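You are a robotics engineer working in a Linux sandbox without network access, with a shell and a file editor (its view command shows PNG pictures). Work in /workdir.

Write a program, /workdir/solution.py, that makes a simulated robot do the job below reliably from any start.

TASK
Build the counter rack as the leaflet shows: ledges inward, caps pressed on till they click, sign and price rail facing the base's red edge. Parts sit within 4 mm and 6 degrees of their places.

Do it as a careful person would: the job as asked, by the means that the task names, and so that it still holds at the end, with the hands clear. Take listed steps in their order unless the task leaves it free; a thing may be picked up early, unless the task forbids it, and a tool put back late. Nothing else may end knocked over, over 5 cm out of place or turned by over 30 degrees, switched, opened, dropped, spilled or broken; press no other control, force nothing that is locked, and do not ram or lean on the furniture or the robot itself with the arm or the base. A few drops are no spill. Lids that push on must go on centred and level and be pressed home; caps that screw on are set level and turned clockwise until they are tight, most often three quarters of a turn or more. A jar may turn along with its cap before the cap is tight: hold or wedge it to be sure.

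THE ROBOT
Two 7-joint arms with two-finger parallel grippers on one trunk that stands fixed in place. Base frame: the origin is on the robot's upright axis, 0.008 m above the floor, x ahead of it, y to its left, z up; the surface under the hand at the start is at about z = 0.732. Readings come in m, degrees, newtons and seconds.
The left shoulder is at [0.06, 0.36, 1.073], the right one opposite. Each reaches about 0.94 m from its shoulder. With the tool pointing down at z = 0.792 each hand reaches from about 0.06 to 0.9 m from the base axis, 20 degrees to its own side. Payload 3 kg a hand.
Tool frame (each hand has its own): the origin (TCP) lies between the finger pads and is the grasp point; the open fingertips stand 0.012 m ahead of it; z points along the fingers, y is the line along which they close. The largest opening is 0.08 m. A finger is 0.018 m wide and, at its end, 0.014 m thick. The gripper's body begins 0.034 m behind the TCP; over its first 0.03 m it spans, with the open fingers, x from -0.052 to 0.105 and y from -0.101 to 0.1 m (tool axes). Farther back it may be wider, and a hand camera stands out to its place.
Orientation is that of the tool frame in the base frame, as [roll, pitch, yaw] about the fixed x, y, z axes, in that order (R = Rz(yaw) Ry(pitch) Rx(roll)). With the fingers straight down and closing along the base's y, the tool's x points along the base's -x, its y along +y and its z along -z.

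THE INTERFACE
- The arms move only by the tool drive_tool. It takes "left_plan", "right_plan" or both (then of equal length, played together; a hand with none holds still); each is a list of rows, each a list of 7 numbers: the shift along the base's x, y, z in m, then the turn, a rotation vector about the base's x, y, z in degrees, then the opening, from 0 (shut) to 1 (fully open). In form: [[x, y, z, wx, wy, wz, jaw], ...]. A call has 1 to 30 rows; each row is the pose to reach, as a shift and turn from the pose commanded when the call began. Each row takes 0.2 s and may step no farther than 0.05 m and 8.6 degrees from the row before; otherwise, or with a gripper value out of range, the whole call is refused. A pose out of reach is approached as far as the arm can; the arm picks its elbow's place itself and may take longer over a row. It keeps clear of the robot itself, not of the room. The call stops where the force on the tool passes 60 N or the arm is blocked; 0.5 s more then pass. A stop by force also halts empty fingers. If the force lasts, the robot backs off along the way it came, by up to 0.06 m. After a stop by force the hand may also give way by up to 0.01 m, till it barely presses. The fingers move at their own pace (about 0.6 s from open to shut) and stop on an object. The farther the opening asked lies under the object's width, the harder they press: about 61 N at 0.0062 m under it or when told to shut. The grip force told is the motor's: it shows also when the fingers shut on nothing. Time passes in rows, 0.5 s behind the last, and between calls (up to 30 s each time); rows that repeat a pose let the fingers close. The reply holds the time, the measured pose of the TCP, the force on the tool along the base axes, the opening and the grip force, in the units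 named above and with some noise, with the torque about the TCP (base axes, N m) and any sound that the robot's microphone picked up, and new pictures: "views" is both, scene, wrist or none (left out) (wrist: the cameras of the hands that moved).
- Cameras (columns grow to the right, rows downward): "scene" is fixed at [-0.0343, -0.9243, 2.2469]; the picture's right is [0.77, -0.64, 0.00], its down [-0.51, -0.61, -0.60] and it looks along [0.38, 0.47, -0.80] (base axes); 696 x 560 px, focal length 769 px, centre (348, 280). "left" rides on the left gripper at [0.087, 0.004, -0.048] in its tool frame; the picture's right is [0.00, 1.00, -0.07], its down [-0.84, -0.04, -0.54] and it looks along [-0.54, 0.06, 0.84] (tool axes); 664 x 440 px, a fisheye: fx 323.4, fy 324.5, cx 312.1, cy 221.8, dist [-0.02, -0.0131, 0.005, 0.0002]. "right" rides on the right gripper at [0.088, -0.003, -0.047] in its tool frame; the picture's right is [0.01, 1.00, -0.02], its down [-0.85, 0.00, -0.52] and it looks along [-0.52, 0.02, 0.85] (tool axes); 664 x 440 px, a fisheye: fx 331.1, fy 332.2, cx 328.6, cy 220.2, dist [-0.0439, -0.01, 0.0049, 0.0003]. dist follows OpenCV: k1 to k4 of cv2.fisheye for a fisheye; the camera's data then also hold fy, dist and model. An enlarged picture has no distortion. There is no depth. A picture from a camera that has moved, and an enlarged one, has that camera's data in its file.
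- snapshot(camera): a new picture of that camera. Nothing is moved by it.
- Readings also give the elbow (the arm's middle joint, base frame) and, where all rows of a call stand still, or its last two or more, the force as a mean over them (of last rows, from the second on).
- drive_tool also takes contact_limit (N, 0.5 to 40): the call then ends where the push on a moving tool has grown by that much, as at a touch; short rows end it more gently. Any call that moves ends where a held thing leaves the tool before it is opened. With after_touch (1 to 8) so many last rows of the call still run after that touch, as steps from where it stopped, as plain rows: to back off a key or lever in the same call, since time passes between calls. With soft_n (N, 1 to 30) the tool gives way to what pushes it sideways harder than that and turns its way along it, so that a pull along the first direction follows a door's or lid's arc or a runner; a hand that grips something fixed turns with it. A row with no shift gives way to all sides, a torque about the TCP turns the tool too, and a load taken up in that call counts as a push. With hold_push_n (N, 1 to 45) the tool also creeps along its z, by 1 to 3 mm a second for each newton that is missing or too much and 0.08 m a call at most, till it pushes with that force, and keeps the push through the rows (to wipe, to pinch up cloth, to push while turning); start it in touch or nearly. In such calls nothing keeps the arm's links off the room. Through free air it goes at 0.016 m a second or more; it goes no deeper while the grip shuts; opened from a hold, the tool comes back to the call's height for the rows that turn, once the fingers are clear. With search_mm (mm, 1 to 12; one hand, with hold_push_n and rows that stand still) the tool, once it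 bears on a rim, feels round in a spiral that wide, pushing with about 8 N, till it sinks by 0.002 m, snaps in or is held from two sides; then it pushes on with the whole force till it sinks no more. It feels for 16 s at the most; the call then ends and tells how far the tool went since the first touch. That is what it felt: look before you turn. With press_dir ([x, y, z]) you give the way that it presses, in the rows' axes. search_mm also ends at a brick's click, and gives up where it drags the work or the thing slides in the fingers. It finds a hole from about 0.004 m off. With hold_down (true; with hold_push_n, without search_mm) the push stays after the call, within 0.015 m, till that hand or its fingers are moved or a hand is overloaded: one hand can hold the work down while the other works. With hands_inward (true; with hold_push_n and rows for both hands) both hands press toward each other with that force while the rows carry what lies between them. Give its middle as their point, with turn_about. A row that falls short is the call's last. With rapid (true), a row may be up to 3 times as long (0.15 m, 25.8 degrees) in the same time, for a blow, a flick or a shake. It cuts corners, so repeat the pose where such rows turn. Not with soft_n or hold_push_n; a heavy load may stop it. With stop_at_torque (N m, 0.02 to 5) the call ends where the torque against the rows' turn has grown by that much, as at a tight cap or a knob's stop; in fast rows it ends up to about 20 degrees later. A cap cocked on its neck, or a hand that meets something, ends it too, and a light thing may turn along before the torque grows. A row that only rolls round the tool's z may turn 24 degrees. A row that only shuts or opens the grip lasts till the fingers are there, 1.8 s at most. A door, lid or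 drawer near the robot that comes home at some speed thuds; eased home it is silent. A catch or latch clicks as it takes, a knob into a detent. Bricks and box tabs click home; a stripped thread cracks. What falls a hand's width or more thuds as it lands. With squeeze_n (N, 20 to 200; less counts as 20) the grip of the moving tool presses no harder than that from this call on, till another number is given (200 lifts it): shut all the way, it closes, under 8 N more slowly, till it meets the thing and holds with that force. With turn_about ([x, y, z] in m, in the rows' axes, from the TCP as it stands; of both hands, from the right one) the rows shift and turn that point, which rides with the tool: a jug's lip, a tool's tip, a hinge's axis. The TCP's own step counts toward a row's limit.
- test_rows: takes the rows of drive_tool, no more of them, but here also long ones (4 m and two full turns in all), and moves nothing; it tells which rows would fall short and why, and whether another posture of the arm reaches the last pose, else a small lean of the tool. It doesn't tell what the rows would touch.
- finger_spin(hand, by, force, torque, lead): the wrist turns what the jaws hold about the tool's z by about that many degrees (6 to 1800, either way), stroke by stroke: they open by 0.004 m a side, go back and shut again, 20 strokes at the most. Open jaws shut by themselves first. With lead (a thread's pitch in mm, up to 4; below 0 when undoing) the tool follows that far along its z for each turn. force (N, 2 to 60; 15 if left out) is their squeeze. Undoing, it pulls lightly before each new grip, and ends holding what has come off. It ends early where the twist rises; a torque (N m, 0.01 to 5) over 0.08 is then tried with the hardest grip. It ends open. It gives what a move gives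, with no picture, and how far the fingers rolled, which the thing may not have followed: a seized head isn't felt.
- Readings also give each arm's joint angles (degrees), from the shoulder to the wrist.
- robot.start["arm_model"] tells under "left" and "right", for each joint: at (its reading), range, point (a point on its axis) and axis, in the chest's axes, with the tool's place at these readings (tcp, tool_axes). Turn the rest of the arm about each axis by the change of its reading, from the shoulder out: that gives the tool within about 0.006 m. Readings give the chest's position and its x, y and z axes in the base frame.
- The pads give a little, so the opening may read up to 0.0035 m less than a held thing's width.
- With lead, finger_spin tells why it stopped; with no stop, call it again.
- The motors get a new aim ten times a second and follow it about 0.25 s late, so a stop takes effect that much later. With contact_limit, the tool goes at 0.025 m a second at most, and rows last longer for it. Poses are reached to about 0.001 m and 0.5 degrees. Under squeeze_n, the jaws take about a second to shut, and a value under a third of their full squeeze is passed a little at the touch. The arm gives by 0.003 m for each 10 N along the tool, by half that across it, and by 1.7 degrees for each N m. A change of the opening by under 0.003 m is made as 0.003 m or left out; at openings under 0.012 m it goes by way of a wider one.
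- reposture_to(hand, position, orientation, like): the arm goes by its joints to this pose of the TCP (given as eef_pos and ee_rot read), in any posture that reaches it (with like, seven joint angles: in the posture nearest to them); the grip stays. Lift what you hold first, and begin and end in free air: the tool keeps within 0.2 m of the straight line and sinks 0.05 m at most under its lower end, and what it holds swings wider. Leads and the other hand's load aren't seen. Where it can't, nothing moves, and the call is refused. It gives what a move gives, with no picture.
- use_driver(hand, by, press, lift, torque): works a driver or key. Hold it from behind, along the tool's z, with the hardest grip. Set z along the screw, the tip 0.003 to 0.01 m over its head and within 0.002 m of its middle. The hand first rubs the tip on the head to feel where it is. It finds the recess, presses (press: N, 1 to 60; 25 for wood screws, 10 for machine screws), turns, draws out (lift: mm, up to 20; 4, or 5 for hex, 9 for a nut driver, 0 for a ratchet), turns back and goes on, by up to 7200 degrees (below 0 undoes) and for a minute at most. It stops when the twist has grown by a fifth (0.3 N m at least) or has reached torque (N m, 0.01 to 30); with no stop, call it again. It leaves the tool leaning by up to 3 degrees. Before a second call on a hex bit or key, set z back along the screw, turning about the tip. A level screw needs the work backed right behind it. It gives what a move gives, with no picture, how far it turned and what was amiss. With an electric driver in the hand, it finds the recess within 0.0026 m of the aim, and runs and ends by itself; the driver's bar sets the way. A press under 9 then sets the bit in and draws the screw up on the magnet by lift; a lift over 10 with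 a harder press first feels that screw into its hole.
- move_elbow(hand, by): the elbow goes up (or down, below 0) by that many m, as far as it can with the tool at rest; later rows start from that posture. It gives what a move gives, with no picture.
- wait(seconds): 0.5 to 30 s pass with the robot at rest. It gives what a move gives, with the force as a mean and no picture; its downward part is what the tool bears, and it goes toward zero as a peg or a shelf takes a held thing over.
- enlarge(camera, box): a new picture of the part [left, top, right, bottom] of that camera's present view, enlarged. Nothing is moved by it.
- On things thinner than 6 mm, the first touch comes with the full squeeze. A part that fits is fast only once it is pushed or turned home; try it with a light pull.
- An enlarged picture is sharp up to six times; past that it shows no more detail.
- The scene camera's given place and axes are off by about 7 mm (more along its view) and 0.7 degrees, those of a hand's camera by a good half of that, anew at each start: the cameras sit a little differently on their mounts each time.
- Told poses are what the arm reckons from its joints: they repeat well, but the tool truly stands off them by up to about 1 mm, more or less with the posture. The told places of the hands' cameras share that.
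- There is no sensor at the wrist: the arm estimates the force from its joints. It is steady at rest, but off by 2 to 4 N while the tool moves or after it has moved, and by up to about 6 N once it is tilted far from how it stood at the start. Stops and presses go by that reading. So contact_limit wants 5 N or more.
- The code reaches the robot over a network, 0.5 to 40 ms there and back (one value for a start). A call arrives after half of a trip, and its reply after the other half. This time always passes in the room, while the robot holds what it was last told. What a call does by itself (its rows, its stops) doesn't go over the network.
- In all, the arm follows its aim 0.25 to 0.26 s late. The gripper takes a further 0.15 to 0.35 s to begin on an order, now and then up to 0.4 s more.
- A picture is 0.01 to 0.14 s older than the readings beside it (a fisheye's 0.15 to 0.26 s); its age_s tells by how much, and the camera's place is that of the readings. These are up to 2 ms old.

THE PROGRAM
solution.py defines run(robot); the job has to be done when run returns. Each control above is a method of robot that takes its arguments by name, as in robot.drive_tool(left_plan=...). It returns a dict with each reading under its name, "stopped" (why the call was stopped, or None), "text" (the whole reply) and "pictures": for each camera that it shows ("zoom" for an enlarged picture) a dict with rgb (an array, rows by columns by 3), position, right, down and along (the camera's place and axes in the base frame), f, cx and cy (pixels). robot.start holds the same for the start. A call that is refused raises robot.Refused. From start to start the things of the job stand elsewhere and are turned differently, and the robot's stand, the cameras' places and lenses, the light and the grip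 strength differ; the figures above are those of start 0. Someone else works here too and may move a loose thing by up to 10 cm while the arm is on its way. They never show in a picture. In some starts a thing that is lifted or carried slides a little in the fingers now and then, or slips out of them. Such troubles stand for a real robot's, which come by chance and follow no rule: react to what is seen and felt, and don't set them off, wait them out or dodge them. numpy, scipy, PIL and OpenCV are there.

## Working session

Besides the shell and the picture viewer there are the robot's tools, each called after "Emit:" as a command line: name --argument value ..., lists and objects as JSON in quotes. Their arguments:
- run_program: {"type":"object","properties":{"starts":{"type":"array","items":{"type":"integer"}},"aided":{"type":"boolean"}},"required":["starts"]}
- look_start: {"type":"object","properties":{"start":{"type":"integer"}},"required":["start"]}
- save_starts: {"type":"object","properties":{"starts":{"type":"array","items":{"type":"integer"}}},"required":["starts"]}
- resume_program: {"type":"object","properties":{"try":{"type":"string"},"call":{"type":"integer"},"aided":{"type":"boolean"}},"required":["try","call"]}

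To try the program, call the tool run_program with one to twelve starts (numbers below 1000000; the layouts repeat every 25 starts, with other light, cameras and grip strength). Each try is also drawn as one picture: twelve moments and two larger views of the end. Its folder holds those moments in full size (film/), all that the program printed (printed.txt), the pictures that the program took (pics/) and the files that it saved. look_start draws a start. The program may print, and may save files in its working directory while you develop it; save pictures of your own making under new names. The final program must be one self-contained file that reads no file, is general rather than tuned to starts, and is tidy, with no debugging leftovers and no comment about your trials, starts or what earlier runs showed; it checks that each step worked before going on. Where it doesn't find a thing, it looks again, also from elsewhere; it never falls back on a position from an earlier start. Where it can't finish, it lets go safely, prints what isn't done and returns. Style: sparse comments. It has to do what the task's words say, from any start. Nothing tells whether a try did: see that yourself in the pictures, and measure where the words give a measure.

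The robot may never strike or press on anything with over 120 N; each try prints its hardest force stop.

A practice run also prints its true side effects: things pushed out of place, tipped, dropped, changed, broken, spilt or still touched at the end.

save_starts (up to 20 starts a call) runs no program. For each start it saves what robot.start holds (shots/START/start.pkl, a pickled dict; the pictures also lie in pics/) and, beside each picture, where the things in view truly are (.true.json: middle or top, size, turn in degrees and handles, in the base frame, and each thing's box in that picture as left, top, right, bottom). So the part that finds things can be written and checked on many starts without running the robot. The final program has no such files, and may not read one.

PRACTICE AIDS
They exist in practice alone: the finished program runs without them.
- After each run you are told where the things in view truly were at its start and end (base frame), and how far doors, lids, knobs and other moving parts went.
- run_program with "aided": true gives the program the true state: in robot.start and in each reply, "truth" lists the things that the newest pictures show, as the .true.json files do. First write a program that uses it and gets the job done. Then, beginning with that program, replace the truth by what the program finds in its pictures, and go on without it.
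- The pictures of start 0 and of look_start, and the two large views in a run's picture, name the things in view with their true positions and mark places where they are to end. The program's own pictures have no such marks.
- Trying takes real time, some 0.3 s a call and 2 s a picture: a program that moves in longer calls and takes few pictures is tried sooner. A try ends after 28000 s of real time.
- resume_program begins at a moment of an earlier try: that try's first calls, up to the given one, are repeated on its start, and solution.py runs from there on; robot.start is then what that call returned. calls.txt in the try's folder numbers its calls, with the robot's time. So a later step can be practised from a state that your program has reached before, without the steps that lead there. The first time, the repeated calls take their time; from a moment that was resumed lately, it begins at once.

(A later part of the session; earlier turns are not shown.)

```bash
cd /workdir && cat src/c_find.py src/c_fine.py src/c_hunt.py
```

```text
# ---------------------------------------------------------------- finding things

def ramp(value, none, full):
    return np.clip((value - none) / (full - none), 0, 1)


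def tint_map(view, tint):
    """How well each pixel has the tint, from 0 to 255."""
    if tint not in view.cache:
        colour = log_colour(cv2.GaussianBlur(view.rgb, (0, 0), 0.7))
        red, blue, light = np.moveaxis(colour, -1, 0)
        wood = wood_colour(colour[::6, ::6])
        neutral = ramp(np.abs(red), 0.35, 0.2) * ramp(np.abs(blue), 0.45, 0.28)
        view.cache[tint] = np.uint8(255 * {
            "red": lambda: ramp(red, 0.55, 0.8) * ramp(blue / (np.abs(red) + 0.01), -0.75, -0.5),
            "orange": lambda: ramp(red - wood[0], 0.12, 0.3) * ramp(blue, -0.5, -0.8),
            "yellow": lambda: ramp(blue - max(wood[1], -1.2), -0.2, -0.55) * ramp(red, 0.7, 0.5),
            "green": lambda: ramp(red, -0.15, -0.5) * ramp(blue, 0.1, -0.1),
            "blue": lambda: ramp(blue - red, 0.2, 0.55) * ramp(blue, 0.05, 0.2),
            "black": lambda: neutral * ramp(light - wood[2], -0.25, -0.55),
            "pale": lambda: neutral * ramp(light - wood[2], -0.4, -0.05),
            "brown": lambda: ramp(red - blue, 0.2, 0.35) * ramp(red - blue, 1.9, 1.6),
        }[tint]())
        if tint in ("green", "yellow"):
            view.cache[tint] = cv2.dilate(view.cache[tint], np.ones((int(view.f[0] / 200) * 2 + 1,) * 2))
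    return view.cache[tint]


def tint_field(chart, views, z, tint):
    """The share of the views that show the tint at each place of a level."""
    laid = [chart.draw(view, z, tint_map(view, tint)) for view in views]
    return sum(image * valid / 255 for image, valid in laid) / np.maximum(sum(valid * 1.0 for _, valid in laid), 1)


def edge_field(chart, views, z):
    """Edges that the views agree on at a level, as complex numbers with twice their normal's angle."""
    total, count = 0, 0
    for view in views:
        sigma = 0.4 * chart.step * view.f[0] / max(view.eye[2] - z, 0.1)
        image, valid = chart.draw(view, z, cv2.GaussianBlur(toned(view) / np.float32(100), (0, 0), sigma))
        dx, dy = cv2.Sobel(image, -1, 0, 1), cv2.Sobel(image, -1, 1, 0)
        edges = ((dx + 1j * dy) ** 2).sum(-1)
        valid = ndimage.binary_erosion(valid)
        total, count = total + valid * edges / (np.abs(edges) + 90 ** 2), count + valid * 1.0
    return ndimage.gaussian_filter(total / np.maximum(count, min(len(views), 2)), 0.6)


def rectangles(chart, views, z, size, tint, count):
    """The likeliest places of a level rectangle with this tint."""
    member, edges = tint_field(chart, views, z, tint), edge_field(chart, views, z)
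    if min(size) > 0.04:
        member = member * ramp(ndimage.uniform_filter(np.abs(edges), 5), 0.2, 0.0)
    half = np.array(size) / 2
    spread = [np.linspace(-k, k, int(np.clip(k / (4 * MM), 1, 7)) * 2 + 1)[1::2] for k in half]
    core = np.array(list(itertools.product(spread[0], spread[1][::3])))
    sides = [[(k, side * half[1]) for k in spread[0]] for side in (-1, 1)]
    sides += [[(side * half[0], k) for k in spread[1]] for side in (-1, 1)]
    weights = np.repeat(np.sqrt(half) * (-1, 1), 2) / (2 * np.sqrt(half).sum())
    cells = np.argwhere(ndimage.maximum_filter(member, 3 + int(min(half) / chart.step)) > 0.35)
    cells = cells[(cells % (1 + (min(size) > 0.04)) == 0).all(1)]
    score, best = np.zeros(len(cells)), np.zeros(len(cells))

    def read(field, points, angle):
        offsets = np.round(np.array(points) @ turn(EZ, angle)[:2, :2].T / chart.step).astype(int)
        return field.take((cells @ (chart.shape[1], 1))[:, None] + offsets @ (chart.shape[1], 1), mode="clip").mean(1)

    for angle in np.arange(0, 180, np.degrees(1.5 * chart.step / max(half))):
        outline = sum(w * read(edges, side, angle) for w, side in zip(weights, sides))
        value = (0.1 + (outline * np.exp(-2j * np.radians(angle))).real) * read(member, core, angle) ** 2
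        best[value > score], score = angle, np.maximum(score, value)
    found = []
    while len(found) < count and score.max(initial=0) > 0.03:
        k = np.argmax(score)
        T = upright(*chart.place(cells[k, ::-1]), 0, best[k])
        found.append(T)
        score[np.all(np.abs((cells - cells[k]) * chart.step @ T[:2, :2]) < half + 6 * MM, axis=1)] = 0
    return found


def faces_right(views, thing, others=()):
    """Above 0 if the views show print on the thing's front and none on its back."""
    if thing.kind.print_at is None:
        return 1.0
    line = thing.world(np.linspace((-60, -2, thing.kind.print_at), (60, -2, thing.kind.print_at), 80) * MM)
    votes = 0.0
    for view in views:
        seen = in_sight(view, line, [other for other in others if other is not thing])
        front = unit(line[40] - view.eye) @ thing.pose[:3, 1]
        if seen.sum() > 40 and abs(front) > 0.25:
            shade = np.log(sample(view.rgb, view.project(line[seen]))[:, 1] + 12.0)
            votes += front * (1 if np.median(np.abs(shade[2:] - shade[:-2])) > 0.05 else -1)
    return votes


def best_views(views, thing, others=(), count=5):
    """The views that show most of the thing."""
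    points = thing.world(thing.kind.skin[::len(thing.kind.skin) // 40])
    others = [other for other in others if other is not thing]
    worth = [in_sight(v, points, others).mean() ** 2 * v.f[0] / np.linalg.norm(v.eye - thing.centre) for v in views]
    return [views[k] for k in np.argsort(worth)[::-1][:count] if worth[k] > 0]


def overlap(a, b):
    if np.linalg.norm(a.centre - b.centre) > a.radius + b.radius:
        return False
    return (b.kind.gaps(b.local(a.world(a.kind.skin))) < 1.5 * MM).mean() > 0.25


def best_fit(views, guesses, freedom=LEVEL, others=(), slack=4 * MM, about=None):
    """Fits each guess; returns the support of the one with most evidence for it, and that one."""
    for guess in guesses:
        fit_pose(views, guess, freedom, others, slack, about)
    total, count = np.transpose([edges_found(views, [guess], others) for guess in guesses])
    k = np.argmax(total - 0.55 * count)
    return total[k] / (count[k] + 0.5), guesses[k]


def locate(chart, views, kind, scale, level, count=1, others=(), least=0.55):
    """Up to `count` things of a kind that stand upright on a level."""
    main = kind.pieces[0] * scale
    size, rest = np.ptp(main, axis=0)[:2], shift(*-main.mean(0)[:2], level)
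    yaws = QUARTERS[::1 if np.ptp(size) < MM else 2]
    found, tries = [], 0
    for T in rectangles(chart, views, level + main[:, 2].max(), size, kind.tint, count + 20):
        known = [*others, *found]
        guesses = [Thing(kind, T @ turn(EZ, yaw) @ rest, scale) for yaw in yaws[:len(yaws) // len(kind.symmetries)]]
        if any(overlap(guesses[0], other) for other in known):
            continue
        near = best_views(views, guesses[0], known)
        guesses = [guess for guess in guesses if faces_right(views, guess, known) >= 0] or guesses
        jogged = [guess.moved(T @ shift(x * MM, y * MM) @ inv(T) @ guess.pose) for guess in guesses
                  for x, y in ((7, 0), (-7, 0), (0, 4), (0, -4))]
        worth, thing = best_fit(near, guesses, others=known)
        if worth < 0.75:
            worth, thing = best_fit(near, [thing, *jogged], others=known)
        if worth > least and not any(overlap(thing, other) for other in known):
            found.append(thing)
        else: print('rejected',kind.name,round(worth,2),T[:2,3])
        tries += 1
        if len(found) == count or tries > count + 5:
            break
    return found


def size_up(views, base, level):
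    """Fits the base's place and the scale that all parts share."""
    for slack in (10 * MM, 2 * MM):
        T, scale = upright(*base.pose[:2, 3], level, yaw_of(base.pose)), base.scale

        def arrange(x):
            base.pose, base.scale = T @ twist([x[0], x[1], 0, 0, 0, x[2]]), scale + x[3]

        fit(best_views(views, base, count=8), [base], arrange, (0.01, 0.01, 0.1, 0.05), slack=slack)


def find_leaflet(views, base):
    """The leaflet's board behind the base, from the near edge of its paper."""
    level = base.pose[2, 3]
    chart = Chart((base.corners[:, 0].max() + 0.01, -0.6), (1.15, 0.6), 2 * MM)
    paper = ndimage.binary_closing(tint_field(chart, views, level + 8 * MM, "pale") > 0.55, iterations=2)
    labels, _ = ndimage.label(ndimage.binary_opening(paper, iterations=2))
    patch = chart.xy[labels == 1 + np.argmax(np.bincount(labels.ravel(), minlength=2)[1:])]
    if len(patch) < 1500:
        return []
    outline = cv2.approxPolyDP(cv2.convexHull(np.float32(patch)), 5 * MM, True)[:, 0]
    edge = max(outline - np.roll(outline, -1, 0), key=lambda d: d[1])
    frame = upright(0, 0, level, np.degrees(np.arctan2(-edge[0], edge[1])))
    x, y = (patch @ frame[:2, :2]).T
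    y = y[x < x.min() + 0.03]
    foot = frame @ shift(x.min() - 4 * MM, (y.min() + y.max()) / 2)
    return [Thing(LEAFLET, foot @ turn(EY, 20), np.array([1, np.ptp(y) / 0.41, 1]))]


def find_bench(views, level, things):
    """The bench top with its near, left and right sides."""
    chart = Chart((0.36, -0.9), (0.85, 0.9), 3 * MM)
    edges = edge_field(chart, views, level)
    used = np.concatenate([thing.corners[:, :2] for thing in things])

    def side(yaw):
        normal = turn(EZ, yaw)[:2, 0]
        start = (used @ normal).max() + 3 * MM
        bins = np.clip((chart.xy @ normal - start) / chart.step + 1, 0, 130).astype(int)
        strength = ndimage.mean((edges * np.exp(-2j * np.radians(yaw))).real, bins, np.arange(1, bins.max() - 1))
        strength[np.bincount(bins.ravel())[1:-2] < 120] = 0
        return strength.max(), [*normal, start + chart.step * np.argmax(strength > 0.75 * strength.max())]

    yaw = max(np.arange(168, 192, 0.4), key=lambda yaw: side(yaw)[0])
    return Bench(level, [side(yaw + k)[1] for k in (0, 90, -90)])


# ---------------------------------------------------------------- calibration

def wooden(view, image):
    """Where a laid-out picture has the colour of the bench."""
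    wood = wood_colour(log_colour(view.rgb[::6, ::6]))
    colour = log_colour(cv2.GaussianBlur(image, (0, 0), 1.5))
    return np.all(np.abs(colour - wood) < (0.18, 0.18 + 0.3 * abs(wood[1]), 0.8), axis=-1)


def grain(chart, view, z, things):
    """The bench's grain at even contrast, and where it shows."""
    image, valid = chart.draw(view, z)
    valid = np.uint8(valid & wooden(view, image))
    for thing in things:
        rays = thing.corners - view.eye
        shadow = view.eye + rays * (z - view.eye[2]) / np.minimum(rays[:, 2:], -0.02)
        cv2.fillConvexPoly(valid, cv2.convexHull(np.int32(chart.pixel(shadow))), 0)
    valid = np.float32(cv2.erode(valid, np.ones((11, 11), np.uint8)))

    def blur(a, sigma):
        return cv2.GaussianBlur(a * valid, (0, 0), sigma) / (cv2.GaussianBlur(valid, (0, 0), sigma) + 1e-4)

    grey = np.log(np.float32(image) @ np.float32([0.3, 0.5, 0.2]) + 10)
    fine = blur(grey, 1.0) - blur(grey, 4)
    return np.int8(np.clip(25 * valid * fine / np.sqrt(blur(fine ** 2, 7) + 1e-5), -127, 127).round()), valid > 0


def match_grain(chart, a, b, reach, half=20):
    """Patches of one laid-out picture found in another: both places and a weight matrix."""
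    image_a, image_b = np.float32(a[0]), np.float32(b[0])
    both = cv2.blur(np.float32(a[1] & b[1]), (2 * half + 1,) * 2)
    r = half + reach
    found = []
    for v, u in itertools.product(*(range(r, n - r, 3 * half // 2) for n in chart.shape)):
        if both[v, u] < 0.7:
            continue
        patch = image_a[v - half:v + half + 1, u - half:u + half + 1]
        score = cv2.matchTemplate(image_b[v - r:v + r + 1, u - r:u + r + 1], patch, cv2.TM_CCOEFF_NORMED)
        _, best, _, (i, j) = cv2.minMaxLoc(score)
        if best < 0.65 or not (0 < i < 2 * reach and 0 < j < 2 * reach):
            continue
        s = score[j - 1:j + 2, i - 1:i + 2].astype(float)
        cross = (s[2, 2] + s[0, 0] - s[0, 2] - s[2, 0]) / 4
        curve = -np.array([[s[1, 0] + s[1, 2] - 2 * best, cross], [cross, s[0, 1] + s[2, 1] - 2 * best]])
        values, axes = np.linalg.eigh(curve)
        if values[0] < 0.002:
            continue
        fine = np.linalg.solve(curve, [(s[1, 2] - s[1, 0]) / 2, (s[2, 1] - s[0, 1]) / 2])
        weight = (axes * np.minimum(values / 0.15, 1) ** 0.6).T[:, ::-1]
        found.append((chart.place([(u, v), fine + (u + i - reach, v + j - reach)]), weight))
    return found


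class Calibration:
    """Camera mounts, joint offsets and bench height that make the bench's grain agree between views."""

    PRIOR = np.tile([4 * MM] * 3 + [np.radians(0.4)] * 3 + [np.radians(0.035)] * 7, len(HANDS))

    def __init__(self, level):
        self.values = np.append(0 * self.PRIOR, level)

    @property
    def level(self):
        return self.values[-1]

    def errors(self, hand):
        own = self.values[:-1].reshape(len(HANDS), -1)[HANDS.index(hand)]
        return twist(own[:6]), own[6:]

    def improve(self, views, chart, reach, spread, things=()):
        laid = [grain(chart, view, self.level, things) for view in views]
        found = [(pair, *match) for pair in itertools.combinations(range(len(views)), 2)
                 for match in match_grain(chart, laid[pair[0]], laid[pair[1]], reach)]
        if len(found) < 10 * len(views):
            raise Trouble("the bench shows too little grain to check the cameras by")
        seen_by, places, weights = (np.array(k) for k in zip(*found))
        cameras = np.array([view.pose for view in views])[seen_by]
        rays = np.insert(places, 2, self.level, 2) - cameras[..., :3, 3]
        rays = np.einsum("nkji,nkj->nki", cameras[..., :3, :3], rays)
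        known = len(self.values)
        prior = np.concatenate([self.PRIOR, [1], np.tile([0.15 * MM] * 3 + [4e-4] * 3, len(views))])
        x = np.append(self.values, np.zeros(6 * len(views)))
        for width in spread * np.array([20, 10, 6, 3, 2, 1.5, 1, 1, 1]):
            twists = np.zeros((len(views), len(x), 6))
            for k, view in enumerate(views):
                axes, row = view.pose[:3, :3].T, 13 * HANDS.index(view.hand)
                own = np.block([[axes, 0 * axes], [np.cross(view.eye, axes), axes]])
                twists[k, row:row + 13] = np.vstack([own, view.screws])
                twists[k, known + 6 * k:known + 6 * k + 6] = own
            twists[:, known - 1, 2] = -1
            cameras = np.array([view.pose for view in views])[seen_by]
            d, eyes = np.einsum("nkij,nkj->nki", cameras[..., :3, :3], rays), cameras[..., :3, 3]
            spots = eyes + d * (self.level - eyes[..., 2:]) / d[..., 2:]
            miss = np.einsum("nij,nj->ni", weights, spots[:, 0, :2] - spots[:, 1, :2])
            slopes = np.zeros((len(miss), 2, len(views), 6))
            for k, sign in enumerate((1, -1)):
                along = np.concatenate([weights, -weights @ (d[:, k, :2] / d[:, k, 2:])[..., None]], axis=2)
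                slopes[np.arange(len(miss)), :, seen_by[:, k]] = sign * np.dstack(
                    [along, np.cross(spots[:, k, None], along)])
            trust = np.repeat(1 / (width + (miss ** 2).sum(1) / (4 * width)), 2)
            slopes = trust[:, None] * slopes.reshape(len(trust), -1) @ np.concatenate(twists, axis=1).T
            x -= np.linalg.solve(slopes.T @ slopes + np.diag(prior ** -2),
                                 slopes.T @ (trust * miss.ravel()) + x / prior ** 2)
            self.values = x[:known]
            for view, own in zip(views, x[known:].reshape(-1, 6)):
                mount, offsets = self.errors(view.hand)
                view.correct(mount @ twist(own), offsets)


# ---------------------------------------------------------------- finding things that lie anyhow

class Palette:
    """The colours that the things, the bench and the room beyond it have in this light."""

    SHRINK = 3

    def __init__(self, views, things, bench):
        self.bench, samples = bench, defaultdict(list)
        self.woods = {hand: np.median([wood_colour(log_colour(v.rgb[::6, ::6])) for v in views if v.hand == hand], axis=0)
                      for hand in HANDS}
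        for view in views:
            colours, layers = self.colours(view), self.layers(view, things)
            tops = np.max(list(layers.values()), axis=0)
            for name, layer in layers.items():
                samples[name].append(colours[ndimage.binary_erosion(layer == tops)])
        samples = {name: np.concatenate(found) for name, found in samples.items()}
        self.trees = {name: KDTree(found[::len(found) // 600 + 1]) for name, found in samples.items()}

    def colours(self, view):
        small = cv2.resize(view.rgb, None, fx=1 / self.SHRINK, fy=1 / self.SHRINK, interpolation=cv2.INTER_AREA)
        return (log_colour(small) - self.woods[view.hand]) / (0.04, 0.05, 0.4)

    def layers(self, view, things):
        """For each kind, a shrunk picture of how high it stands where it should show."""
        shape = np.int32(np.round(view.size[::-1] / self.SHRINK))
        ground = view.on_level(self.SHRINK * np.stack(np.indices(shape)[::-1], axis=-1) + 1, self.bench.level)
        on_bench = (self.bench.margin(ground) > 6 * MM) & (ground[..., 0] < 1.05)
        layers = defaultdict(lambda: np.zeros(shape), bench=on_bench * MM, room=~on_bench * MM)
        pieces = [(thing.kind.name, thing.world(piece)) for thing in things for piece in thing.kind.pieces]
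        for name, piece in sorted(pieces, key=lambda k: k[1][:, 2].max()):
            if np.any((piece - view.eye) @ view.pose[:3, 2] > 0.01):
                uv = np.clip((view.project(piece) - 1) / self.SHRINK, -1e4, 1e4)
                cv2.fillConvexPoly(layers[name], cv2.convexHull(np.int32(uv.round())), piece[:, 2].max())
        return layers

    def likeness(self, name, colours):
        return (self.trees[name].query(colours, [4], eps=0.3, distance_upper_bound=9)[0][..., 0] + 0.4) ** -3

    def votes(self, view, kind, things):
        """For each pixel: whether it looks more like the kind than like what should show there, and that one's height."""
        colours, layers = self.colours(view), self.layers(view, [*things, *view.blockers])
        tops = np.max(list(layers.values()), axis=0)
        wanted, expected = self.likeness(kind.name, colours), np.full(tops.shape, 0.008)
        for name, layer in layers.items():
            near = ndimage.binary_dilation(layer, iterations=2)
            expected[near] = np.maximum(expected[near], self.likeness(name, colours[near]))
        return cv2.resize(np.float32(np.dstack([(wanted - expected) / (wanted + expected), tops])), view.size)


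class Haze:
    """How much the views speak for a thing of a kind, besides the known ones, at each point over the bench."""

    def __init__(self, palette, chart, views, kind, known):
        self.step, self.level = chart.step, palette.bench.level
        self.low = np.append(chart.low, self.level - chart.step)
        levels = self.low[2] + np.arange(0, 0.27, chart.step)
        total, count = np.zeros((2, len(levels), *chart.shape), np.float32)
        for view in views:
            votes = palette.votes(view, kind, known)
            for k, z in enumerate(levels):
                laid, valid = chart.draw(view, z, votes)
                vote, top = laid[..., 0], laid[..., 1]
                valid &= (vote > 0) | (top < z)
                total[k] += valid * np.minimum(vote, 2 * vote)
                count[k] += valid
        inner = np.moveaxis((total - 1) / (count + 1), 0, 2)[1:-1, 1:-1, 1:-1]
        self.field = np.pad(inner, 1, constant_values=-2)

    def at(self, points):
        cells = np.clip(np.rint((points - self.low) / self.step).astype(int), 0, np.array(self.field.shape) - 1)
        return self.field[cells[..., 0], cells[..., 1], cells[..., 2]]

    def depth(self, thing):
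        return self.at(thing.world(0.95 * thing.kind.skin + 0.05 * thing.kind.centre)).mean()

    def guesses(self, kind, scale, count):
        """Unlike poses in which the thing lies deepest in the haze, found by trial and error."""
        dice = np.random.default_rng(0)
        points = 0.95 * scale * (dice.choice(kind.skin, 70) - kind.centre)
        cells = np.argwhere(self.field > min(0.5 * self.field.max(), self.field.max() - 0.1))
        places = self.low + self.step * dice.choice(cells, (250, 1))
        attitudes = np.tile(np.eye(3), (250, 1, 1, 1))
        for spread in np.geomspace(2, 0.03, 22):
            turns = Rotation.from_rotvec(spread * dice.normal(size=(30, 3)) * dice.random((30, 3))).as_matrix()
            shifts = dice.normal(size=(30, 3)) * dice.random((30, 1)) * (2 * MM + 0.3 * min(spread, 0.5) * kind.radius)
            places = np.hstack([places, places + shifts])
            attitudes = np.hstack([attitudes, attitudes @ turns])
            worth = self.at(places[:, :, None] + points @ attitudes.swapaxes(2, 3)).mean(2)
            best = np.arange(len(worth))[:, None], worth.argmax(1)[:, None]
            places, attitudes = places[best], attitudes[best]
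        found = []
        for k in np.argsort(-worth.max(1)):
            guess = Thing(kind, pose(attitudes[k, 0], places[k, 0]) @ pose(at=-scale * kind.centre), scale)
            if len(found) < count and all(np.abs(guess.corners - other.corners).max() > 0.012 for other in found):
                found.append(guess)
        return found


def lookalikes(thing):
    """The poses in which the thing fills much the same space."""
    if thing.kind is CAP:
        return [thing.turned(EX, roll) for roll in QUARTERS] + [thing.turned(EY, pitch) for pitch in (90, 270)]
    yaws = QUARTERS if thing.kind is POST else (0, 180)
    return [thing.turned(EX, roll).turned(EZ, yaw) for roll in (0, 180) for yaw in yaws]


def at_rest(thing, level):
    """The poses in which the thing, if it is that low, would lie on a level in much the same place."""
    found = []
    axes = thing.pose[:3, :3].T
    heading = min(axes, key=lambda axis: abs(axis[2])) if thing.kind is CAP else thing.kind.length @ axes
    for rest, yaw in itertools.product(thing.kind.resting_poses(), QUARTERS if thing.kind is CAP else (0, 180)):
        T = upright(*thing.middle[:2], level, yaw + np.degrees(np.arctan2(heading[1], heading[0])))
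        found.append(thing.moved(T @ pose(rest[:3, :3], rest[:3, 3] * thing.scale)))
    return [guess for guess in found if abs(guess.centre[2] - thing.centre[2]) < 0.012]


ANYHOW = (5, 5, 5, 15, 15, 15)


def hunt(haze, views, thing, known, hints=()):
    """The likeliest pose of a thing in the haze, and how well the views bear it out."""
    kind = thing.kind
    guesses = haze.guesses(kind, thing.scale, 8)
    guesses += [hint for hint in map(thing.moved, hints) if haze.depth(hint) > haze.depth(guesses[0]) - 0.5]
    views = best_views(views, guesses[0], known)
    _, best = best_fit(views, guesses, ANYHOW, known, 6 * MM)
    for _ in range(2):
        rolled = [best.turned(kind.length, roll) for roll in (-40, -20, 20, 40)]
        slid = [best.moved(best.pose @ pose(at=by * MM * kind.length)) for by in (-14, -7, 7, 14)]
        _, best = best_fit(views, [*lookalikes(best), *rolled, *slid, *at_rest(best, haze.level)], ANYHOW, known)
    guesses = lookalikes(best)
    worth, best = best_fit(views, [guess for guess in guesses if faces_right(views, guess, known) >= 0] or guesses, ANYHOW, known)
    print('   hunt',kind.name,'%.2f %.2f'%(worth,haze.depth(best)),best.centre,round(tilt_of(best.pose)),'low %.1f'%(1e3*(best.corners[:,2].min()-haze.level)))
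    return worth * (haze.depth(best) > -0.3), best
```

```bash
cd /workdir && cat src/d_arm.py src/f_rack.py
```

```text
# ---------------------------------------------------------------- arms

DOWN = pose(np.diag([-1.0, 1.0, -1.0]))
Posture = namedtuple("Posture", "elbow wrist spare_reach roll bend spin forearm")


def tool_pose(at, yaw=0.0, pitch=0.0, roll=0.0):
    """Fingers down and the camera toward the robot at zero; pitch lifts the camera's side."""
    return upright(*at, yaw) @ DOWN @ turn(EY, pitch) @ turn(EX, roll)


def lean_and_yaw(T):
    axis = np.cross(-EZ, T[:3, 2])
    lean = unit(axis) * np.arctan2(np.linalg.norm(axis), -T[2, 2])
    return lean, yaw_of(twist([0, 0, 0, *-lean]) @ T @ DOWN)


def fingers(tool, width):
    return [Thing(FINGER, tool @ turn(EZ, side) @ shift(y=width / 2)) for side in (0, 180)]


def drive_arms(robot, plans, **options):
    """Plays each arm's poses as rows; returns why the arms stopped short, or None."""
    for row in range(0, max(map(len, plans.values())), 30):
        parts = {arm: poses[row:row + 30] for arm, poses in plans.items()}
        reply = robot.drive_tool(**{f"{arm.hand}_plan": arm.rows(part) for arm, part in parts.items()}, **options)
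        stopped = reply["stopped"] or ("out of reach" if "out of reach" in reply["text"] else None)
        for arm, part in parts.items():
            arm.read(reply)
            arm.aim = arm.pose if stopped else part[-1]
            arm.check_hold()
        if stopped:
            return stopped
    return None


class Arm:
    def __init__(self, robot, hand):
        self.robot, self.hand = robot, hand
        start = robot.start
        model = start["arm_model"][hand]
        chest = pose(np.transpose(start["chest axes"]), start["chest position"])
        self.points, self.axes = apply(chest, model["point"]), np.array(model["axis"]) @ chest[:3, :3].T
        self.rest, self.spin_range = np.array(model["at"]), model["range"][6]
        self.offsets, self.misses = np.zeros(7), []
        self.held, self.grip, self.heard, self.lookout = None, np.eye(4), "", None
        self.read(start)
        self.aim, self.jaw = self.pose, self.width
        self.shoulder, elbow, wrist = self.points[[0, 3, 5]]
        self.upper, self.fore = np.linalg.norm(elbow - self.shoulder), np.linalg.norm(wrist - elbow)
        self.droop = np.arccos(abs(unit(wrist - elbow) @ self.axes[4]))
        wrist = apply(inv(self.pose), wrist)
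        self.crank, self.neck = np.hypot(*wrist[:2]), -wrist[2]
        self.sense = np.sign(self.axes[6] @ self.pose[:3, 2])
        self.side = np.sign(self.shoulder[1])
        self.lens = View(start["pictures"][hand])
        self.bracket = inv(self.pose) @ self.lens.told
        self.tune(np.eye(4), np.zeros(7))

    def tune(self, mount, offsets):
        self.mount, self.offsets = mount, offsets
        self.body = Kind("hand", hand_pieces(self.camera))

    def read(self, reply):
        def own(name):
            return np.array(reply[f"{self.hand}_{name}"], float)

        told = pose(Rotation.from_euler("xyz", own("ee_rot"), degrees=True).as_matrix(), own("eef_pos"))
        self.force, self.width = own("contact_force"), float(own("gripper_width"))
        T, self.screws = np.eye(4), np.zeros((7, 6))
        for k, angle in enumerate(own("joint angles") - self.rest):
            axis = T[:3, :3] @ self.axes[k]
            self.screws[k] = *np.cross(apply(T, self.points[k]), axis), *axis
            T = T @ pose(at=self.points[k]) @ turn(self.axes[k], angle) @ pose(at=-self.points[k])
        self.told, self.reply = told, reply
        self.heard += reply["text"]
        if self.held:
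            self.held.pose = self.pose @ self.grip

    def check_hold(self):
        if self.held and self.width < MM:
            thing, self.held = self.held, None
            thing.lost = True
            raise Trouble(f"a {thing.kind.name} slipped out of the fingers")

    @property
    def pose(self):
        return twist(self.offsets @ self.screws) @ self.told

    @property
    def camera(self):
        return self.bracket @ self.mount

    def posture(self, poses):
        """How the arm stands for each pose, with the elbow up."""
        poses = np.reshape(poses, (-1, 4, 4))
        z = poses[:, :3, 2]
        flange = poses[:, :3, 3] - self.neck * z
        forearm, bend = unit(unit(flange - self.shoulder) - 0.5 * EZ), 180
        for _ in range(4):
            back = -unit(forearm - (forearm * z).sum(1, keepdims=True) * z)
            wrist = flange + self.crank * back
            span = np.linalg.norm(wrist - self.shoulder, axis=1, keepdims=True)
            out = (wrist - self.shoulder) / span
            up = unit(EZ - out[:, 2:] * out)
            rise = np.arccos(np.clip((self.fore ** 2 + span ** 2 - self.upper ** 2) / (2 * self.fore * span), -1, 1))
            elbow = wrist - self.fore * (np.cos(rise) * out - np.sin(rise) * up)
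            forearm = np.cos(rise + self.droop) * out - np.sin(rise + self.droop) * up
            bend = np.minimum(bend, np.degrees(np.arctan2(-(forearm * back).sum(1), (forearm * z).sum(1))))
        x = poses[:, :3, 0]
        spin = self.sense * np.degrees(np.arctan2((np.cross(back, x) * z).sum(1), (back * x).sum(1)))
        roll = np.degrees(np.arccos(np.clip((np.cross(z, back) * np.cross(up, out)).sum(1), -1, 1)))
        middle, spare = np.mean(self.spin_range), self.upper + self.fore - span[:, 0]
        return Posture(elbow, wrist, spare, roll, bend, middle + wrap(spin - middle), forearm)

    def strain(self, poses):
        """0 for a comfortable pose, 1 at the limit of what the arm can do."""
        _, _, spare, roll, bend, spin, _ = self.posture(poses)
        room = np.minimum(spin - self.spin_range[0], self.spin_range[1] - spin)
        return np.max([0 * spare, (0.04 - spare) / 0.034, (spare - 0.38) / 0.06, (roll - 100) / 35,
                       (28 - bend) / 22, (bend - 120) / 35, (28 - room) / 20], axis=0)

    def between(self, A, B, step, angle, eased=False):
        """Poses from A (left out) to B, turning the way round that the last joint allows."""
        (lean_a, yaw_a), (lean_b, yaw_b) = lean_and_yaw(A), lean_and_yaw(B)
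        spun = -self.sense * np.diff(self.posture([A, B]).spin)[0]
        yaw = spun + wrap(yaw_b - yaw_a - spun)
        turned = abs(yaw) + np.degrees(np.linalg.norm(lean_b - lean_a))
        n = max(1, int(np.ceil(max(apart(A, B)[0] / step, turned / angle))))
        far = apart(A, B)[0] > 5 * MM or turned > 2
        paces = [0.3, 0.7] + [1] * (n - 2) + [0.6, 0.25] if eased and far else [1] * n
        return [twist([*(A[:3, 3] + k * (B - A)[:3, 3]), *(lean_a + k * (lean_b - lean_a))])
                @ turn(EZ, yaw_a + k * yaw) @ DOWN for k in np.cumsum(paces) / sum(paces)]

    def hand_parts(self, tool, width):
        return [Thing(self.body, tool), *fingers(tool, width)]

    def limbs(self, tool):
        _, (wrist,), *_, (forearm,) = self.posture(tool)
        hinge = unit(np.cross(tool[:3, 2], wrist - tool[:3, 3]))
        return [Thing(kind, pose(np.column_stack([np.cross(hinge, z), hinge, z]), wrist))
                for kind, z in ((WRIST, tool[:3, 2]), (FOREARM, -forearm))]

    @property
    def parts(self):
        return self.hand_parts(self.pose, self.width) + self.limbs(self.pose)

    def rows(self, poses):
        return np.array([[*(T - self.aim)[:3, 3], *np.degrees(rotvec(T[:3, :3] @ self.aim[:3, :3].T)),
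                          np.clip(self.jaw / 0.08, 0, 1)] for T in poses]).tolist()

    def drive(self, poses, **options):
        return drive_arms(self.robot, {self: poses}, **options)

    def go(self, *goals, step=0.035):
        legs = [(A, B) for A, B in zip((self.aim, *goals), goals) if not np.allclose(A, B)]
        stopped = self.drive([T for A, B in legs for T in self.between(A, B, step, 7.5, eased=True)])
        if stopped:
            raise Trouble(f"the {self.hand} arm stopped on its way ({stopped})")

    def swing(self, goal):
        """Goes a long way in stages, and brings the elbow back up where it has sagged."""
        for stage in self.between(self.aim, goal, 0.25, 130):
            self.go(stage)
            if np.linalg.norm(self.posture(self.pose).elbow - self.reply[f"{self.hand}_elbow"]) > 0.035:
                self.read(self.robot.move_elbow(hand=self.hand, by=0.3))
                self.check_hold()

    def reaches(self, goal, step=4 * MM):
        """Feels its way to the goal; False if a touch ends the move short of it."""
        touched = self.drive(self.between(self.aim, goal, step, 2), contact_limit=8)
        return not touched or apart(self.pose, goal)[0] < 2.5 * MM

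    def trim(self, within=0.6 * MM):
        """Takes out what the tool, or the far corners of what it holds, stand off their aim."""
        goal = self.aim
        points = self.held.moved(self.grip).corners if self.held else box(0.03, 0.03, 0.0)
        for _ in range(3):
            miss = (np.abs(apply(goal, points) - apply(self.pose, points)) * (1, 1, 0.4)).max()
            if miss < within:
                break
            gain = 1.0 if miss > 1.5 * MM else 0.55
            turned = rotvec(goal[:3, :3] @ self.pose[:3, :3].T)
            step = twist(gain * np.append((goal - self.pose)[:3, 3], turned))
            if self.drive([pose(step[:3, :3] @ self.aim[:3, :3], self.aim[:3, 3] + step[:3, 3])]):
                return
        self.aim = goal

    def set_jaw(self, width, **options):
        self.jaw = width
        return self.drive([self.aim], **options)

    def open_wide(self):
        if not self.held and self.jaw < 0.08:
            self.set_jaw(0.08)

    @contextlib.contextmanager
    def attempt(self, tool):
        """Remembers the pose if what is tried there fails, so that the next plan differs."""
        try:
            yield
        except Trouble:
            self.misses.append(tool)
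            raise

    def take_hold(self, thing, grasp):
        off = inv(self.pose) @ thing.pose @ grasp.tool
        self.held = thing
        self.grip = twist(np.append(off[:3, 3], rotvec(off[:3, :3])) * (1, 0, 1, 0, 1, 0)) @ grasp.grip

    def let_go(self):
        self.held = None
        self.set_jaw(opening(max(self.width, 5 * MM)))

    @property
    def hold(self):
        return Grasp(inv(self.grip), self.grip, self.width, 0)

    @property
    def heard_click(self):
        return bool(re.search("heard:.*(snap|click)", self.heard))

    def stands_at(self, T):
        return T is not None and np.all(np.less(apart(self.aim, T), (0.01, 3)))

    def rest_for(self, seconds=0.5):
        self.read(self.robot.wait(seconds=seconds))
        self.check_hold()

    def viewpoint(self, target, distance, yaw=0.0, pitch=0.0, roll=0.0):
        """Tool pose from which the camera looks at the target."""
        T = tool_pose((0, 0, 0), yaw, pitch, roll)
        return pose(at=target - apply(T @ self.camera, distance * EZ)) @ T

    def look(self, points=None, size=380, margin=15):
        """An enlarged picture round the points, or of the middle of the camera's view."""
        lens = self.lens
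        lens.told = self.pose @ self.bracket
        lens.correct(self.mount)
        low, high = lens.c - size / 2, lens.c + size / 2
        if points is not None:
            uv = np.clip(lens.project(points), lens.c - 235, lens.c + 235)
            low, high = uv.min(0) - margin, uv.max(0) + margin
            grow = np.maximum(110 - (high - low), 0) / 2
            low, high = low - grow, high + grow
        low, high = np.clip(low, 0, lens.size - 40), np.clip(high, 40, lens.size)
        reply = self.robot.enlarge(camera=self.hand, box=[int(k) for k in (*low, *high)])
        self.heard += reply["text"]
        view = View(reply["pictures"]["zoom"], self.hand, self.pose, self.width, self.screws)
        view.correct(self.mount, self.offsets)
        return view


# ---------------------------------------------------------------- the rack

SIDES = ("right", "rear", "left", "front")


class Seat:
    """A part's place in the rack. The way in is given as (outward, upward) in mm, and ends where it is let go."""

    def __init__(self, name, kind, place, steps):
        self.name, self.kind, self.place, self.steps = name, kind, place, steps
        self.thing, self.clicked = None, False

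    def way(self, symmetry):
        return [raised(self.place(), up * MM) @ shift(y=-out * MM) @ symmetry for out, up in self.steps]

    def nearest(self, thing):
        return min((self.place() @ symmetry for symmetry in self.kind.symmetries), key=lambda T: apart(T, thing.pose)[1])

    def holds(self, thing):
        place = thing.moved(self.nearest(thing))
        return np.linalg.norm(thing.centre - place.centre) < 3.5 * MM and apart(thing.pose, place.pose)[1] < 6


class Rack:
    """The leaflet's steps, each a list of seats that are filled from one kind of part."""

    def __init__(self, base):
        self.base, fill = base, functools.partial
        way = [(0, 60), (0, 36), (0, 0)]
        self.posts = [Seat(f"post {k + 1}", POST, fill(base.frame, 70 * i, 115 * j, 12, 90 * k), way)
                      for k, (i, j) in enumerate(CORNERS)]
        self.steps = [self.posts]
        # Between the short sides' posts the hand gets only just deep enough to start a beam in its pockets.
        shy = np.interp(base.scale, (0.97, 1.02), (8, 11))
        for tier, height in zip(("lower", "upper"), TIERS):
            beams = []
            for k, side in enumerate(SIDES):
                kind, out, drop = (LONG, 16, 0) if k % 2 else (SHORT, 35, shy)
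                way = [(out, 150), (out, 23), (0, 23), (0, drop)] if tier == "lower" else [(0, 65), (0, 42), (0, 0)]
                beams.append(Seat(f"{tier} {side} beam", kind, fill(self.beam_place, k, height), way))
            way = [(0, up) for up in ((150, 130, 108, 18, 0) if tier == "lower" else (60, 39, 0))]
            self.steps += [beams[0::2], beams[1::2], [Seat(f"{tier} board", BOARD, fill(self.board_place, height), way)]]
        way = [(0, 45), (0, 19), (0, 0)]
        self.carriers = beams[3], beams[1]
        self.steps += [[Seat(f"cap {k + 1}", CAP, fill(self.place_on, post, 166), [(0, 45), (0, 14), (0, 0)])
                        for k, post in enumerate(self.posts)],
                       [Seat("sign", SIGN, fill(self.astride, beams[1], 180), way)],
                       [Seat("price rail", RAIL, fill(self.astride, beams[3], 0), way)]]
        self.seats = sum(self.steps, [])

    @staticmethod
    def place_on(seat, height):
        return seat.thing.frame(z=height)

    @staticmethod
    def astride(seat, yaw):
        beam = seat.thing
        return upright(*beam.frame(z=22)[:2, 3], beam.frame(z=11)[2, 3], yaw_of(beam.pose) + yaw)

    def beam_place(self, k, height):
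        a, b = (self.place_on(self.posts[n % 4], height + 20)[:3, 3] for n in (k, k + 1))
        return upright(*(a + b)[:2] / 2, self.base.frame(z=12 + height)[2, 3], np.degrees(np.arctan2(*(b - a)[1::-1])))

    def board_place(self, height):
        rear, front = (self.beam_place(k, height + 3) for k in (1, 3))
        return upright(*(rear + front)[:3, 3] / 2, yaw_of(rear) + wrap(yaw_of(front) - yaw_of(rear), 180) / 2)

    @property
    def things(self):
        return [self.base, *(seat.thing for seat in self.seats if seat.thing)]

    @property
    def corners(self):
        return np.concatenate([thing.corners for thing in self.things])

    def open_seats(self):
        """The empty seats of the first step that is not complete."""
        return next(filter(None, ([seat for seat in step if not seat.thing] for step in self.steps)), [])

    def bears_nothing(self, seat):
        """Whether no later step rests on the seat's part."""
        step = next(k for k, step in enumerate(self.steps) if seat in step)
        return seat.kind in (CAP, SIGN) or not any(later.thing for later in sum(self.steps[step + 1:], []))

    def track(self, views, others, slack=3 * MM):
        """Fits the rack as one body; returns how well the views bear it out."""
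        frame = self.things[:5]
        motion = fit_together(views, frame, np.array([1, 1, 0, 0, 0, 0.5]) * slack / MM, others, slack, self.base.pose)
        for thing in self.things[5:]:
            thing.pose = motion @ thing.pose
        return support(views, frame, others)

    def register(self, view, others):
        """Corrects the aim of a distant camera by the rack that it shows."""
        copies = [thing.moved(thing.pose) for thing in self.things]
        others = [other for other in others if other not in self.things] + copies[5:]
        view.pose = inv(fit_together([view], copies[:5], (0, 0, 0, 0.2, 0.2, 0), others, 3 * MM, view.pose)) @ view.pose

    def take_up_play(self, views, others):
        """Fits how the posts lean in their sockets and the top beams in their pockets."""
        for seat in self.posts:
            if seat.thing:
                fit_pose(views, seat.thing, (0, 0, 0, 0.2, 0.2, 0.4), others, 2 * MM, seat.thing.frame(z=15))
        for seat in self.carriers:
            if seat.thing:
                fit_pose(views, seat.thing, (0.3, 0.3, 0, 0.5, 0, 0.1), others, 2 * MM)


def finished_rack(base):
    rack = Rack(base)
    for seat in rack.seats:
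        seat.thing = Thing(seat.kind, seat.place(), base.scale)
    return rack
```

```bash
cd /workdir && cat src/e_plan.py
```

```text
# ---------------------------------------------------------------- planning

AMPLE = 25 * MM
MISSED = 3


class Bench:
    """The top's height, and its sides as rows of outward normal and distance."""

    def __init__(self, level, sides):
        self.level, self.sides = level, np.array(sides)

    def margin(self, points):
        """How far inside the top's edges the points are."""
        return (self.sides[:, 2] - points[..., :2] @ self.sides[:, :2].T).min(-1)


class Room:
    """What a hand and its load have to keep clear of."""

    def __init__(self, things, bench=None):
        cloud = np.concatenate([[-EZ], *(thing.world(thing.kind.skin) for thing in things)])
        self.cloud, self.bench = np.ascontiguousarray(cloud[np.argsort(cloud[:, 2])].T), bench

    def near(self, corners, margin=AMPLE):
        low, high = corners.min(0) - margin, corners.max(0) + margin
        x, y, _ = above = self.cloud[:, np.searchsorted(self.cloud[2], low[2]):]
        return above[:, (x > low[0]) & (x < high[0]) & (y > low[1]) & (y < high[1])].T

    def gap(self, thing):
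        corners = thing.corners
        points = self.near(corners)
        nearest = thing.kind.gaps(thing.local(points)).min() if len(points) else AMPLE
        return min(nearest, corners[:, 2].min() - self.bench.level if self.bench else AMPLE, AMPLE)

    def finger_gap(self, tool, width):
        return min(map(self.gap, fingers(tool, width)))

    def hand_gap(self, arm, tool):
        return min(map(self.gap, [Thing(arm.body, tool), *arm.limbs(tool)]))

    def arm_gap(self, arm, tool):
        """The least gap of the arm and its load; the bench's edge counts as a wall for the load's middle."""
        gap = min(self.hand_gap(arm, tool), self.finger_gap(tool, max(arm.jaw, arm.width)))
        if arm.held:
            load = arm.held.moved(tool @ arm.grip)
            gap = min(gap, self.gap(load), max(self.bench.margin(load.centre), 0) + 7 * MM)
        return gap

    def route(self, arm, start, goal):
        """Corner poses of a short, clear way to the goal, or None."""
        ends = [(T, self.arm_gap(arm, T) - 1.5 * MM) for T in (start, goal)]
        limit = max(1.0, *arm.strain([start, goal]) + 0.02)
        nodes = [start, goal]
        for T, up in itertools.product((start, goal), (0, 0.04, 0.08, 0.12, 0.17, 0.23, 0.3)):
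            inward = unit((arm.shoulder - T[:3, 3]) * (1, 1, 0))
            if not up or T[2, 3] + up < self.bench.level + 0.46:
                nodes += [pose(turn(np.cross(EZ, inward), lean)[:3, :3] @ T[:3, :3], T[:3, 3] + up * EZ + back * inward)
                          for back, lean in ((0, 0), (0.05, 0), (0.14, 0), (0, 25))[not up:]]
        nodes = np.array(nodes)
        marks = np.hstack([nodes[:, :3, 3], 0.2 * nodes[:, :3, 2]])

        @functools.cache
        def clear(i, j, margin):
            poses = arm.between(nodes[i], nodes[j], 0.015, 5)
            return arm.strain(poses).max() <= limit and all(
                self.arm_gap(arm, T) >= min(margin, *(gap + 10 * margin * apart(T, end)[0] for end, gap in ends))
                for T in poses[::3] + poses[1::3] + poses[2::3])

        for margin in (20 * MM, 6 * MM, min(6 * MM, *(gap for _, gap in ends))):
            free = [k < 2 or clear(k, k, margin) for k in range(len(nodes))]
            lengths = np.where(np.outer(free, free), np.linalg.norm(marks[:, None] - marks, axis=2) + 0.02, 0)
            while (before := dijkstra(lengths, indices=0, return_predecessors=True)[1])[1] >= 0:
                legs = [(before[1], 1)]
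                while legs[0][0]:
                    legs.insert(0, (before[legs[0][0]], legs[0][0]))
                blocked = next((leg for leg in legs if not clear(*leg, margin)), None)
                if not blocked:
                    return [nodes[j] for _, j in legs]
                lengths[blocked] = 0
        return None


# tool: where the tool goes, in the thing's frame. grip: the thing in the tool's frame once the pads have squared it.
Grasp = namedtuple("Grasp", "tool grip width cost")


@functools.cache
def grasps_for(kind, scale):
    grasps = []

    def add(x, y, z, yaws, width, pitches, cost=0.0, roll=0):
        for yaw, pitch in itertools.product(yaws, pitches):
            at = np.array([x, y, z]) * MM * scale
            tool, squared = (tool_pose(at, yaw, pitch, k) @ shift(z=-7 * MM) for k in (roll, 0))
            beyond_view = apply(inv(squared), kind.corners * scale)[:, 0].max() > 0.082
            grasps.append(Grasp(tool, inv(squared), width * MM * scale,
                                cost + abs(x + y) / 80 + (abs(pitch) + 3 * abs(roll)) / 40 + 1.5 * beyond_view))

    if kind in (LONG, SHORT):
        spots = range(-96, 97, 12) if kind is LONG else (0, *(side * x for x in range(16, 50, 3) for side in (-1, 1)))
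        for x, (z, cost) in itertools.product(spots, ((14, 0), (19, 0.4), (22, 1), (24, 2))):
            add(x, 0, z, (0, 180), 5, range(-30, 31, 10 if kind is LONG else 5), cost)
    elif kind is POST:
        for z, cost in ((160, 0), (163, 0.3)):
            add(0, 0, z, QUARTERS, 18, range(-45, 46, 5), cost)
        for z in (25, 85):
            add(0, 0, z, QUARTERS, 18, (-120, -90, 90, 120), 8)
    elif kind is BOARD:
        for y in (-20, 0, 20):
            add(0, y, 22, (90, 270), 12, range(-30, 31, 10))
    elif kind is CAP:
        for z, cost in ((8.5, 0), (11, 0.3)):
            add(0, 0, z, QUARTERS, 23.2, range(-50, 51, 5), cost)
    elif kind is BASE:
        for i, j in CORNERS:
            add(70 * i, 115 * j, 27, [-90 * j], 26.6, range(-20, 11, 10))
    else:
        middle, size = (k(kind.pieces[0], axis=0) / MM for k in (np.mean, np.ptp))
        top = middle[2] + size[2] / 2
        for x, roll in itertools.product(range(-70, 71, 14), range(-24, 25, 4)):
            for depth, cost in ((3, 0), (0.5, 1.5)) if roll or kind is RAIL else [(10, 0)]:
                add(x, middle[1], top - depth, (0, 180), size[1], range(-30, 31, 10), cost, roll)
    return grasps


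def lying_grasps(thing):
    """Grasps from above, across a thing that lies in any way."""
    spans, axes, grasps = np.ptp(thing.kind.pieces[0], axis=0), thing.pose[:3, :3].T, []
    for axis in axes[(spans > 0.6 * spans.max()) & (np.abs(axes[:, 2]) < 0.9)]:
        level = unit(np.cross(EZ, axis))
        own = max([*axes, *-axes], key=lambda other: other @ level)
        for across in [level] if own @ level > 0.995 else [level, own]:
            frame = inv(thing.pose) @ pose(np.column_stack([axis, across, np.cross(axis, across)]), thing.centre)
            pieces = [apply(inv(frame), piece * thing.scale) for piece in thing.kind.pieces]
            for x, lift in itertools.product(np.arange(-8, 9) * 12 * MM, (1.1 * MM, 6.2 * MM, 9 * MM)):
                near = [piece for piece in pieces if piece[:, 0].min() - 0.014 < x < piece[:, 0].max() + 0.014]
                if abs(x) > spans.max() * thing.scale / 2 - 5 * MM:
                    continue
                tips = np.concatenate(near)[:, 2].min() + lift
                _, y, z = np.concatenate([piece for piece in near if piece[:, 2].max() > tips - MM] or near).T
                bite, width = min(z[y < y.min() + MM].max(), z[y > y.max() - MM].max()) - tips, np.ptp(y)
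                for yaw, pitch in itertools.product((0, 180), range(-45, 46, 15)):
                    cos, sin = np.abs(turn(EZ, pitch)[:2, 0])
                    at = x, y.min() + width / 2, tips + (5 * cos + 9 * sin) * MM
                    tool = frame @ tool_pose(at, yaw, pitch) @ shift(z=-7 * MM)
                    cost = abs(x) / 0.08 + 2 * sin + (own @ across < 0.98) + crowding(bite - 2 * MM * sin, 1.5 * MM, 9 * MM)
                    if cost < np.inf and width < 0.074:
                        grasps.append(Grasp(tool, inv(tool), width, cost))
    return grasps


def all_grasps(thing):
    return grasps_for(thing.kind, thing.scale) + (lying_grasps(thing) if tilt_of(thing.pose) > 8 else [])


def from_above(grasp):
    """Whether a hand with this grasp can stand the thing upright."""
    return grasp.grip[2, 2] < -0.6 and abs(grasp.grip[1, 2]) < 0.4


def hover(thing, grasp, by):
    """The tool's pose so far above a grasp, in line with the faces that it grips."""
    across = thing.pose[:3, :3] @ grasp.grip[1, :3]
    return pose(at=by * unit(EZ - across[2] * across)) @ thing.pose @ grasp.tool


def opening(width, wide=False):
    return min(width + (13 if wide else 8) * MM, 0.08)


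def crowding(gap, least, enough):
    """What a gap costs: nothing if it is enough, and no end under the least."""
    return np.inf if gap < least else 3 * max(0, (enough - gap) / (enough - least)) ** 2


def filled_in(way, step=12 * MM):
    """Poses all along a way that doesn't turn."""
    return np.concatenate([np.linspace(A, B, int(apart(A, B)[0] / step) + 2) for A, B in zip(way, way[1:])])


def carrying(grasps, way):
    """For each grasp, the tool's poses that bring the thing along a way."""
    return np.array(way)[None] @ inv([grasp.grip for grasp in grasps])[:, None]


class Station:
    """The tool's way to a place for each grasp, and what each grasp costs there."""

    def __init__(self, room, arm, grasps, tools, leeway=0.0):
        self.room, self.arm, self.grasps, self.tools, self.leeway = room, arm, grasps, np.array(tools), leeway
        strain = arm.strain(self.tools).reshape(len(grasps), -1).max(1)
        self.effort = np.where(strain < 0.95 + 30 * leeway, 2 * strain ** 3, np.inf)
        for miss in arm.misses:
            self.shun(miss, MISSED)
        self.crowding = functools.cache(self.crowding)

    def shun(self, tool, cost):
        """Adds a cost to the grasps that end near this pose."""
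        self.effort[np.all(np.abs(self.tools[:, -1] - tool) < (0.2, 0.2, 0.2, 0.015), axis=(1, 2))] += cost

    def crowding(self, k):
        hand, tips = self.room.hand_gap(self.arm, self.tools[k, -1]), AMPLE
        for tool in filled_in(self.tools[k, ::-1]):
            hand = min(hand, self.room.gap(Thing(self.arm.body, tool)))
            tips = min(tips, self.room.finger_gap(tool, opening(self.grasps[k].width)))
            cost = crowding(hand + self.leeway, 1.5 * MM, 8 * MM) + crowding(tips + self.leeway, 0.8 * MM, 3 * MM)
            if cost == np.inf:
                break
        return cost


class Meeting:
    """Where one hand can pass its load to the other, and what each of the taker's grasps costs there."""

    ATTITUDES = Rotation.random(1200, random_state=1).as_matrix()

    def __init__(self, spots, giver, hold, taker, grasps):
        self.giver, self.hold, self.taker, self.grasps = giver, hold, taker, grasps
        self.effort, self.hand = np.zeros(len(grasps)), Room(giver.hand_parts(inv(hold.grip), opening(hold.width)))
        places = np.array([pose(R) for R in self.ATTITUDES])
        places = np.concatenate([pose(at=spot) @ places for spot, _ in spots])
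        cost = np.repeat([cost for _, cost in spots], len(self.ATTITUDES)) + self.unease(giver, places @ inv(hold.grip))
        self.places, self.cost = places[cost < np.inf], cost[cost < np.inf]
        self.crowding = functools.cache(self.crowding)

    @staticmethod
    def unease(arm, tools):
        strain, (_, sideways, upward) = arm.strain(tools), tools[:, :3, 2].T
        return np.where((strain < 0.5) & (upward < 0.15), strain + (1 + upward) ** 2 + 0.5 * (1 + arm.side * sideways), np.inf)

    def ranked(self, grasp):
        cost = self.cost + self.unease(self.taker, self.places @ inv(grasp.grip))
        return [(cost[n], self.places[n]) for n in np.argsort(cost)[:150] if cost[n] < np.inf]

    def crowding(self, k):
        grasp = self.grasps[k]
        taken = Room(self.taker.hand_parts(inv(grasp.grip), grasp.width))
        gaps = []
        for (room, arm, hold), back in itertools.product(((self.hand, self.taker, grasp), (taken, self.giver, self.hold)),
                                                         (0, 0.015, 0.03, 0.05)):
            gaps.append([room.gap(part) for part in arm.hand_parts(inv(hold.grip) @ shift(z=-back), opening(hold.width))])
            hand, *tips = np.min(gaps, axis=0)
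            cost = crowding(hand, 12 * MM, AMPLE) + crowding(min(tips), 1.5 * MM, 20 * MM)
            if cost == np.inf:
                return cost
        return cost + min([cost for cost, _ in self.ranked(grasp)], default=np.inf)


def best_grasp(*stations):
    """Cost and the grasp that serves all the stations best; None if no grasp does."""
    grasps = stations[0].grasps
    floor = sum(station.effort for station in stations) + [grasp.cost for grasp in grasps]
    best = np.inf, None
    for k in np.argsort(floor):
        cost = floor[k]
        if cost >= best[0]:
            break
        for station in stations:
            cost += station.crowding(k) if cost < best[0] else 0
        if cost < best[0]:
            best = cost, grasps[k]
    return best
```

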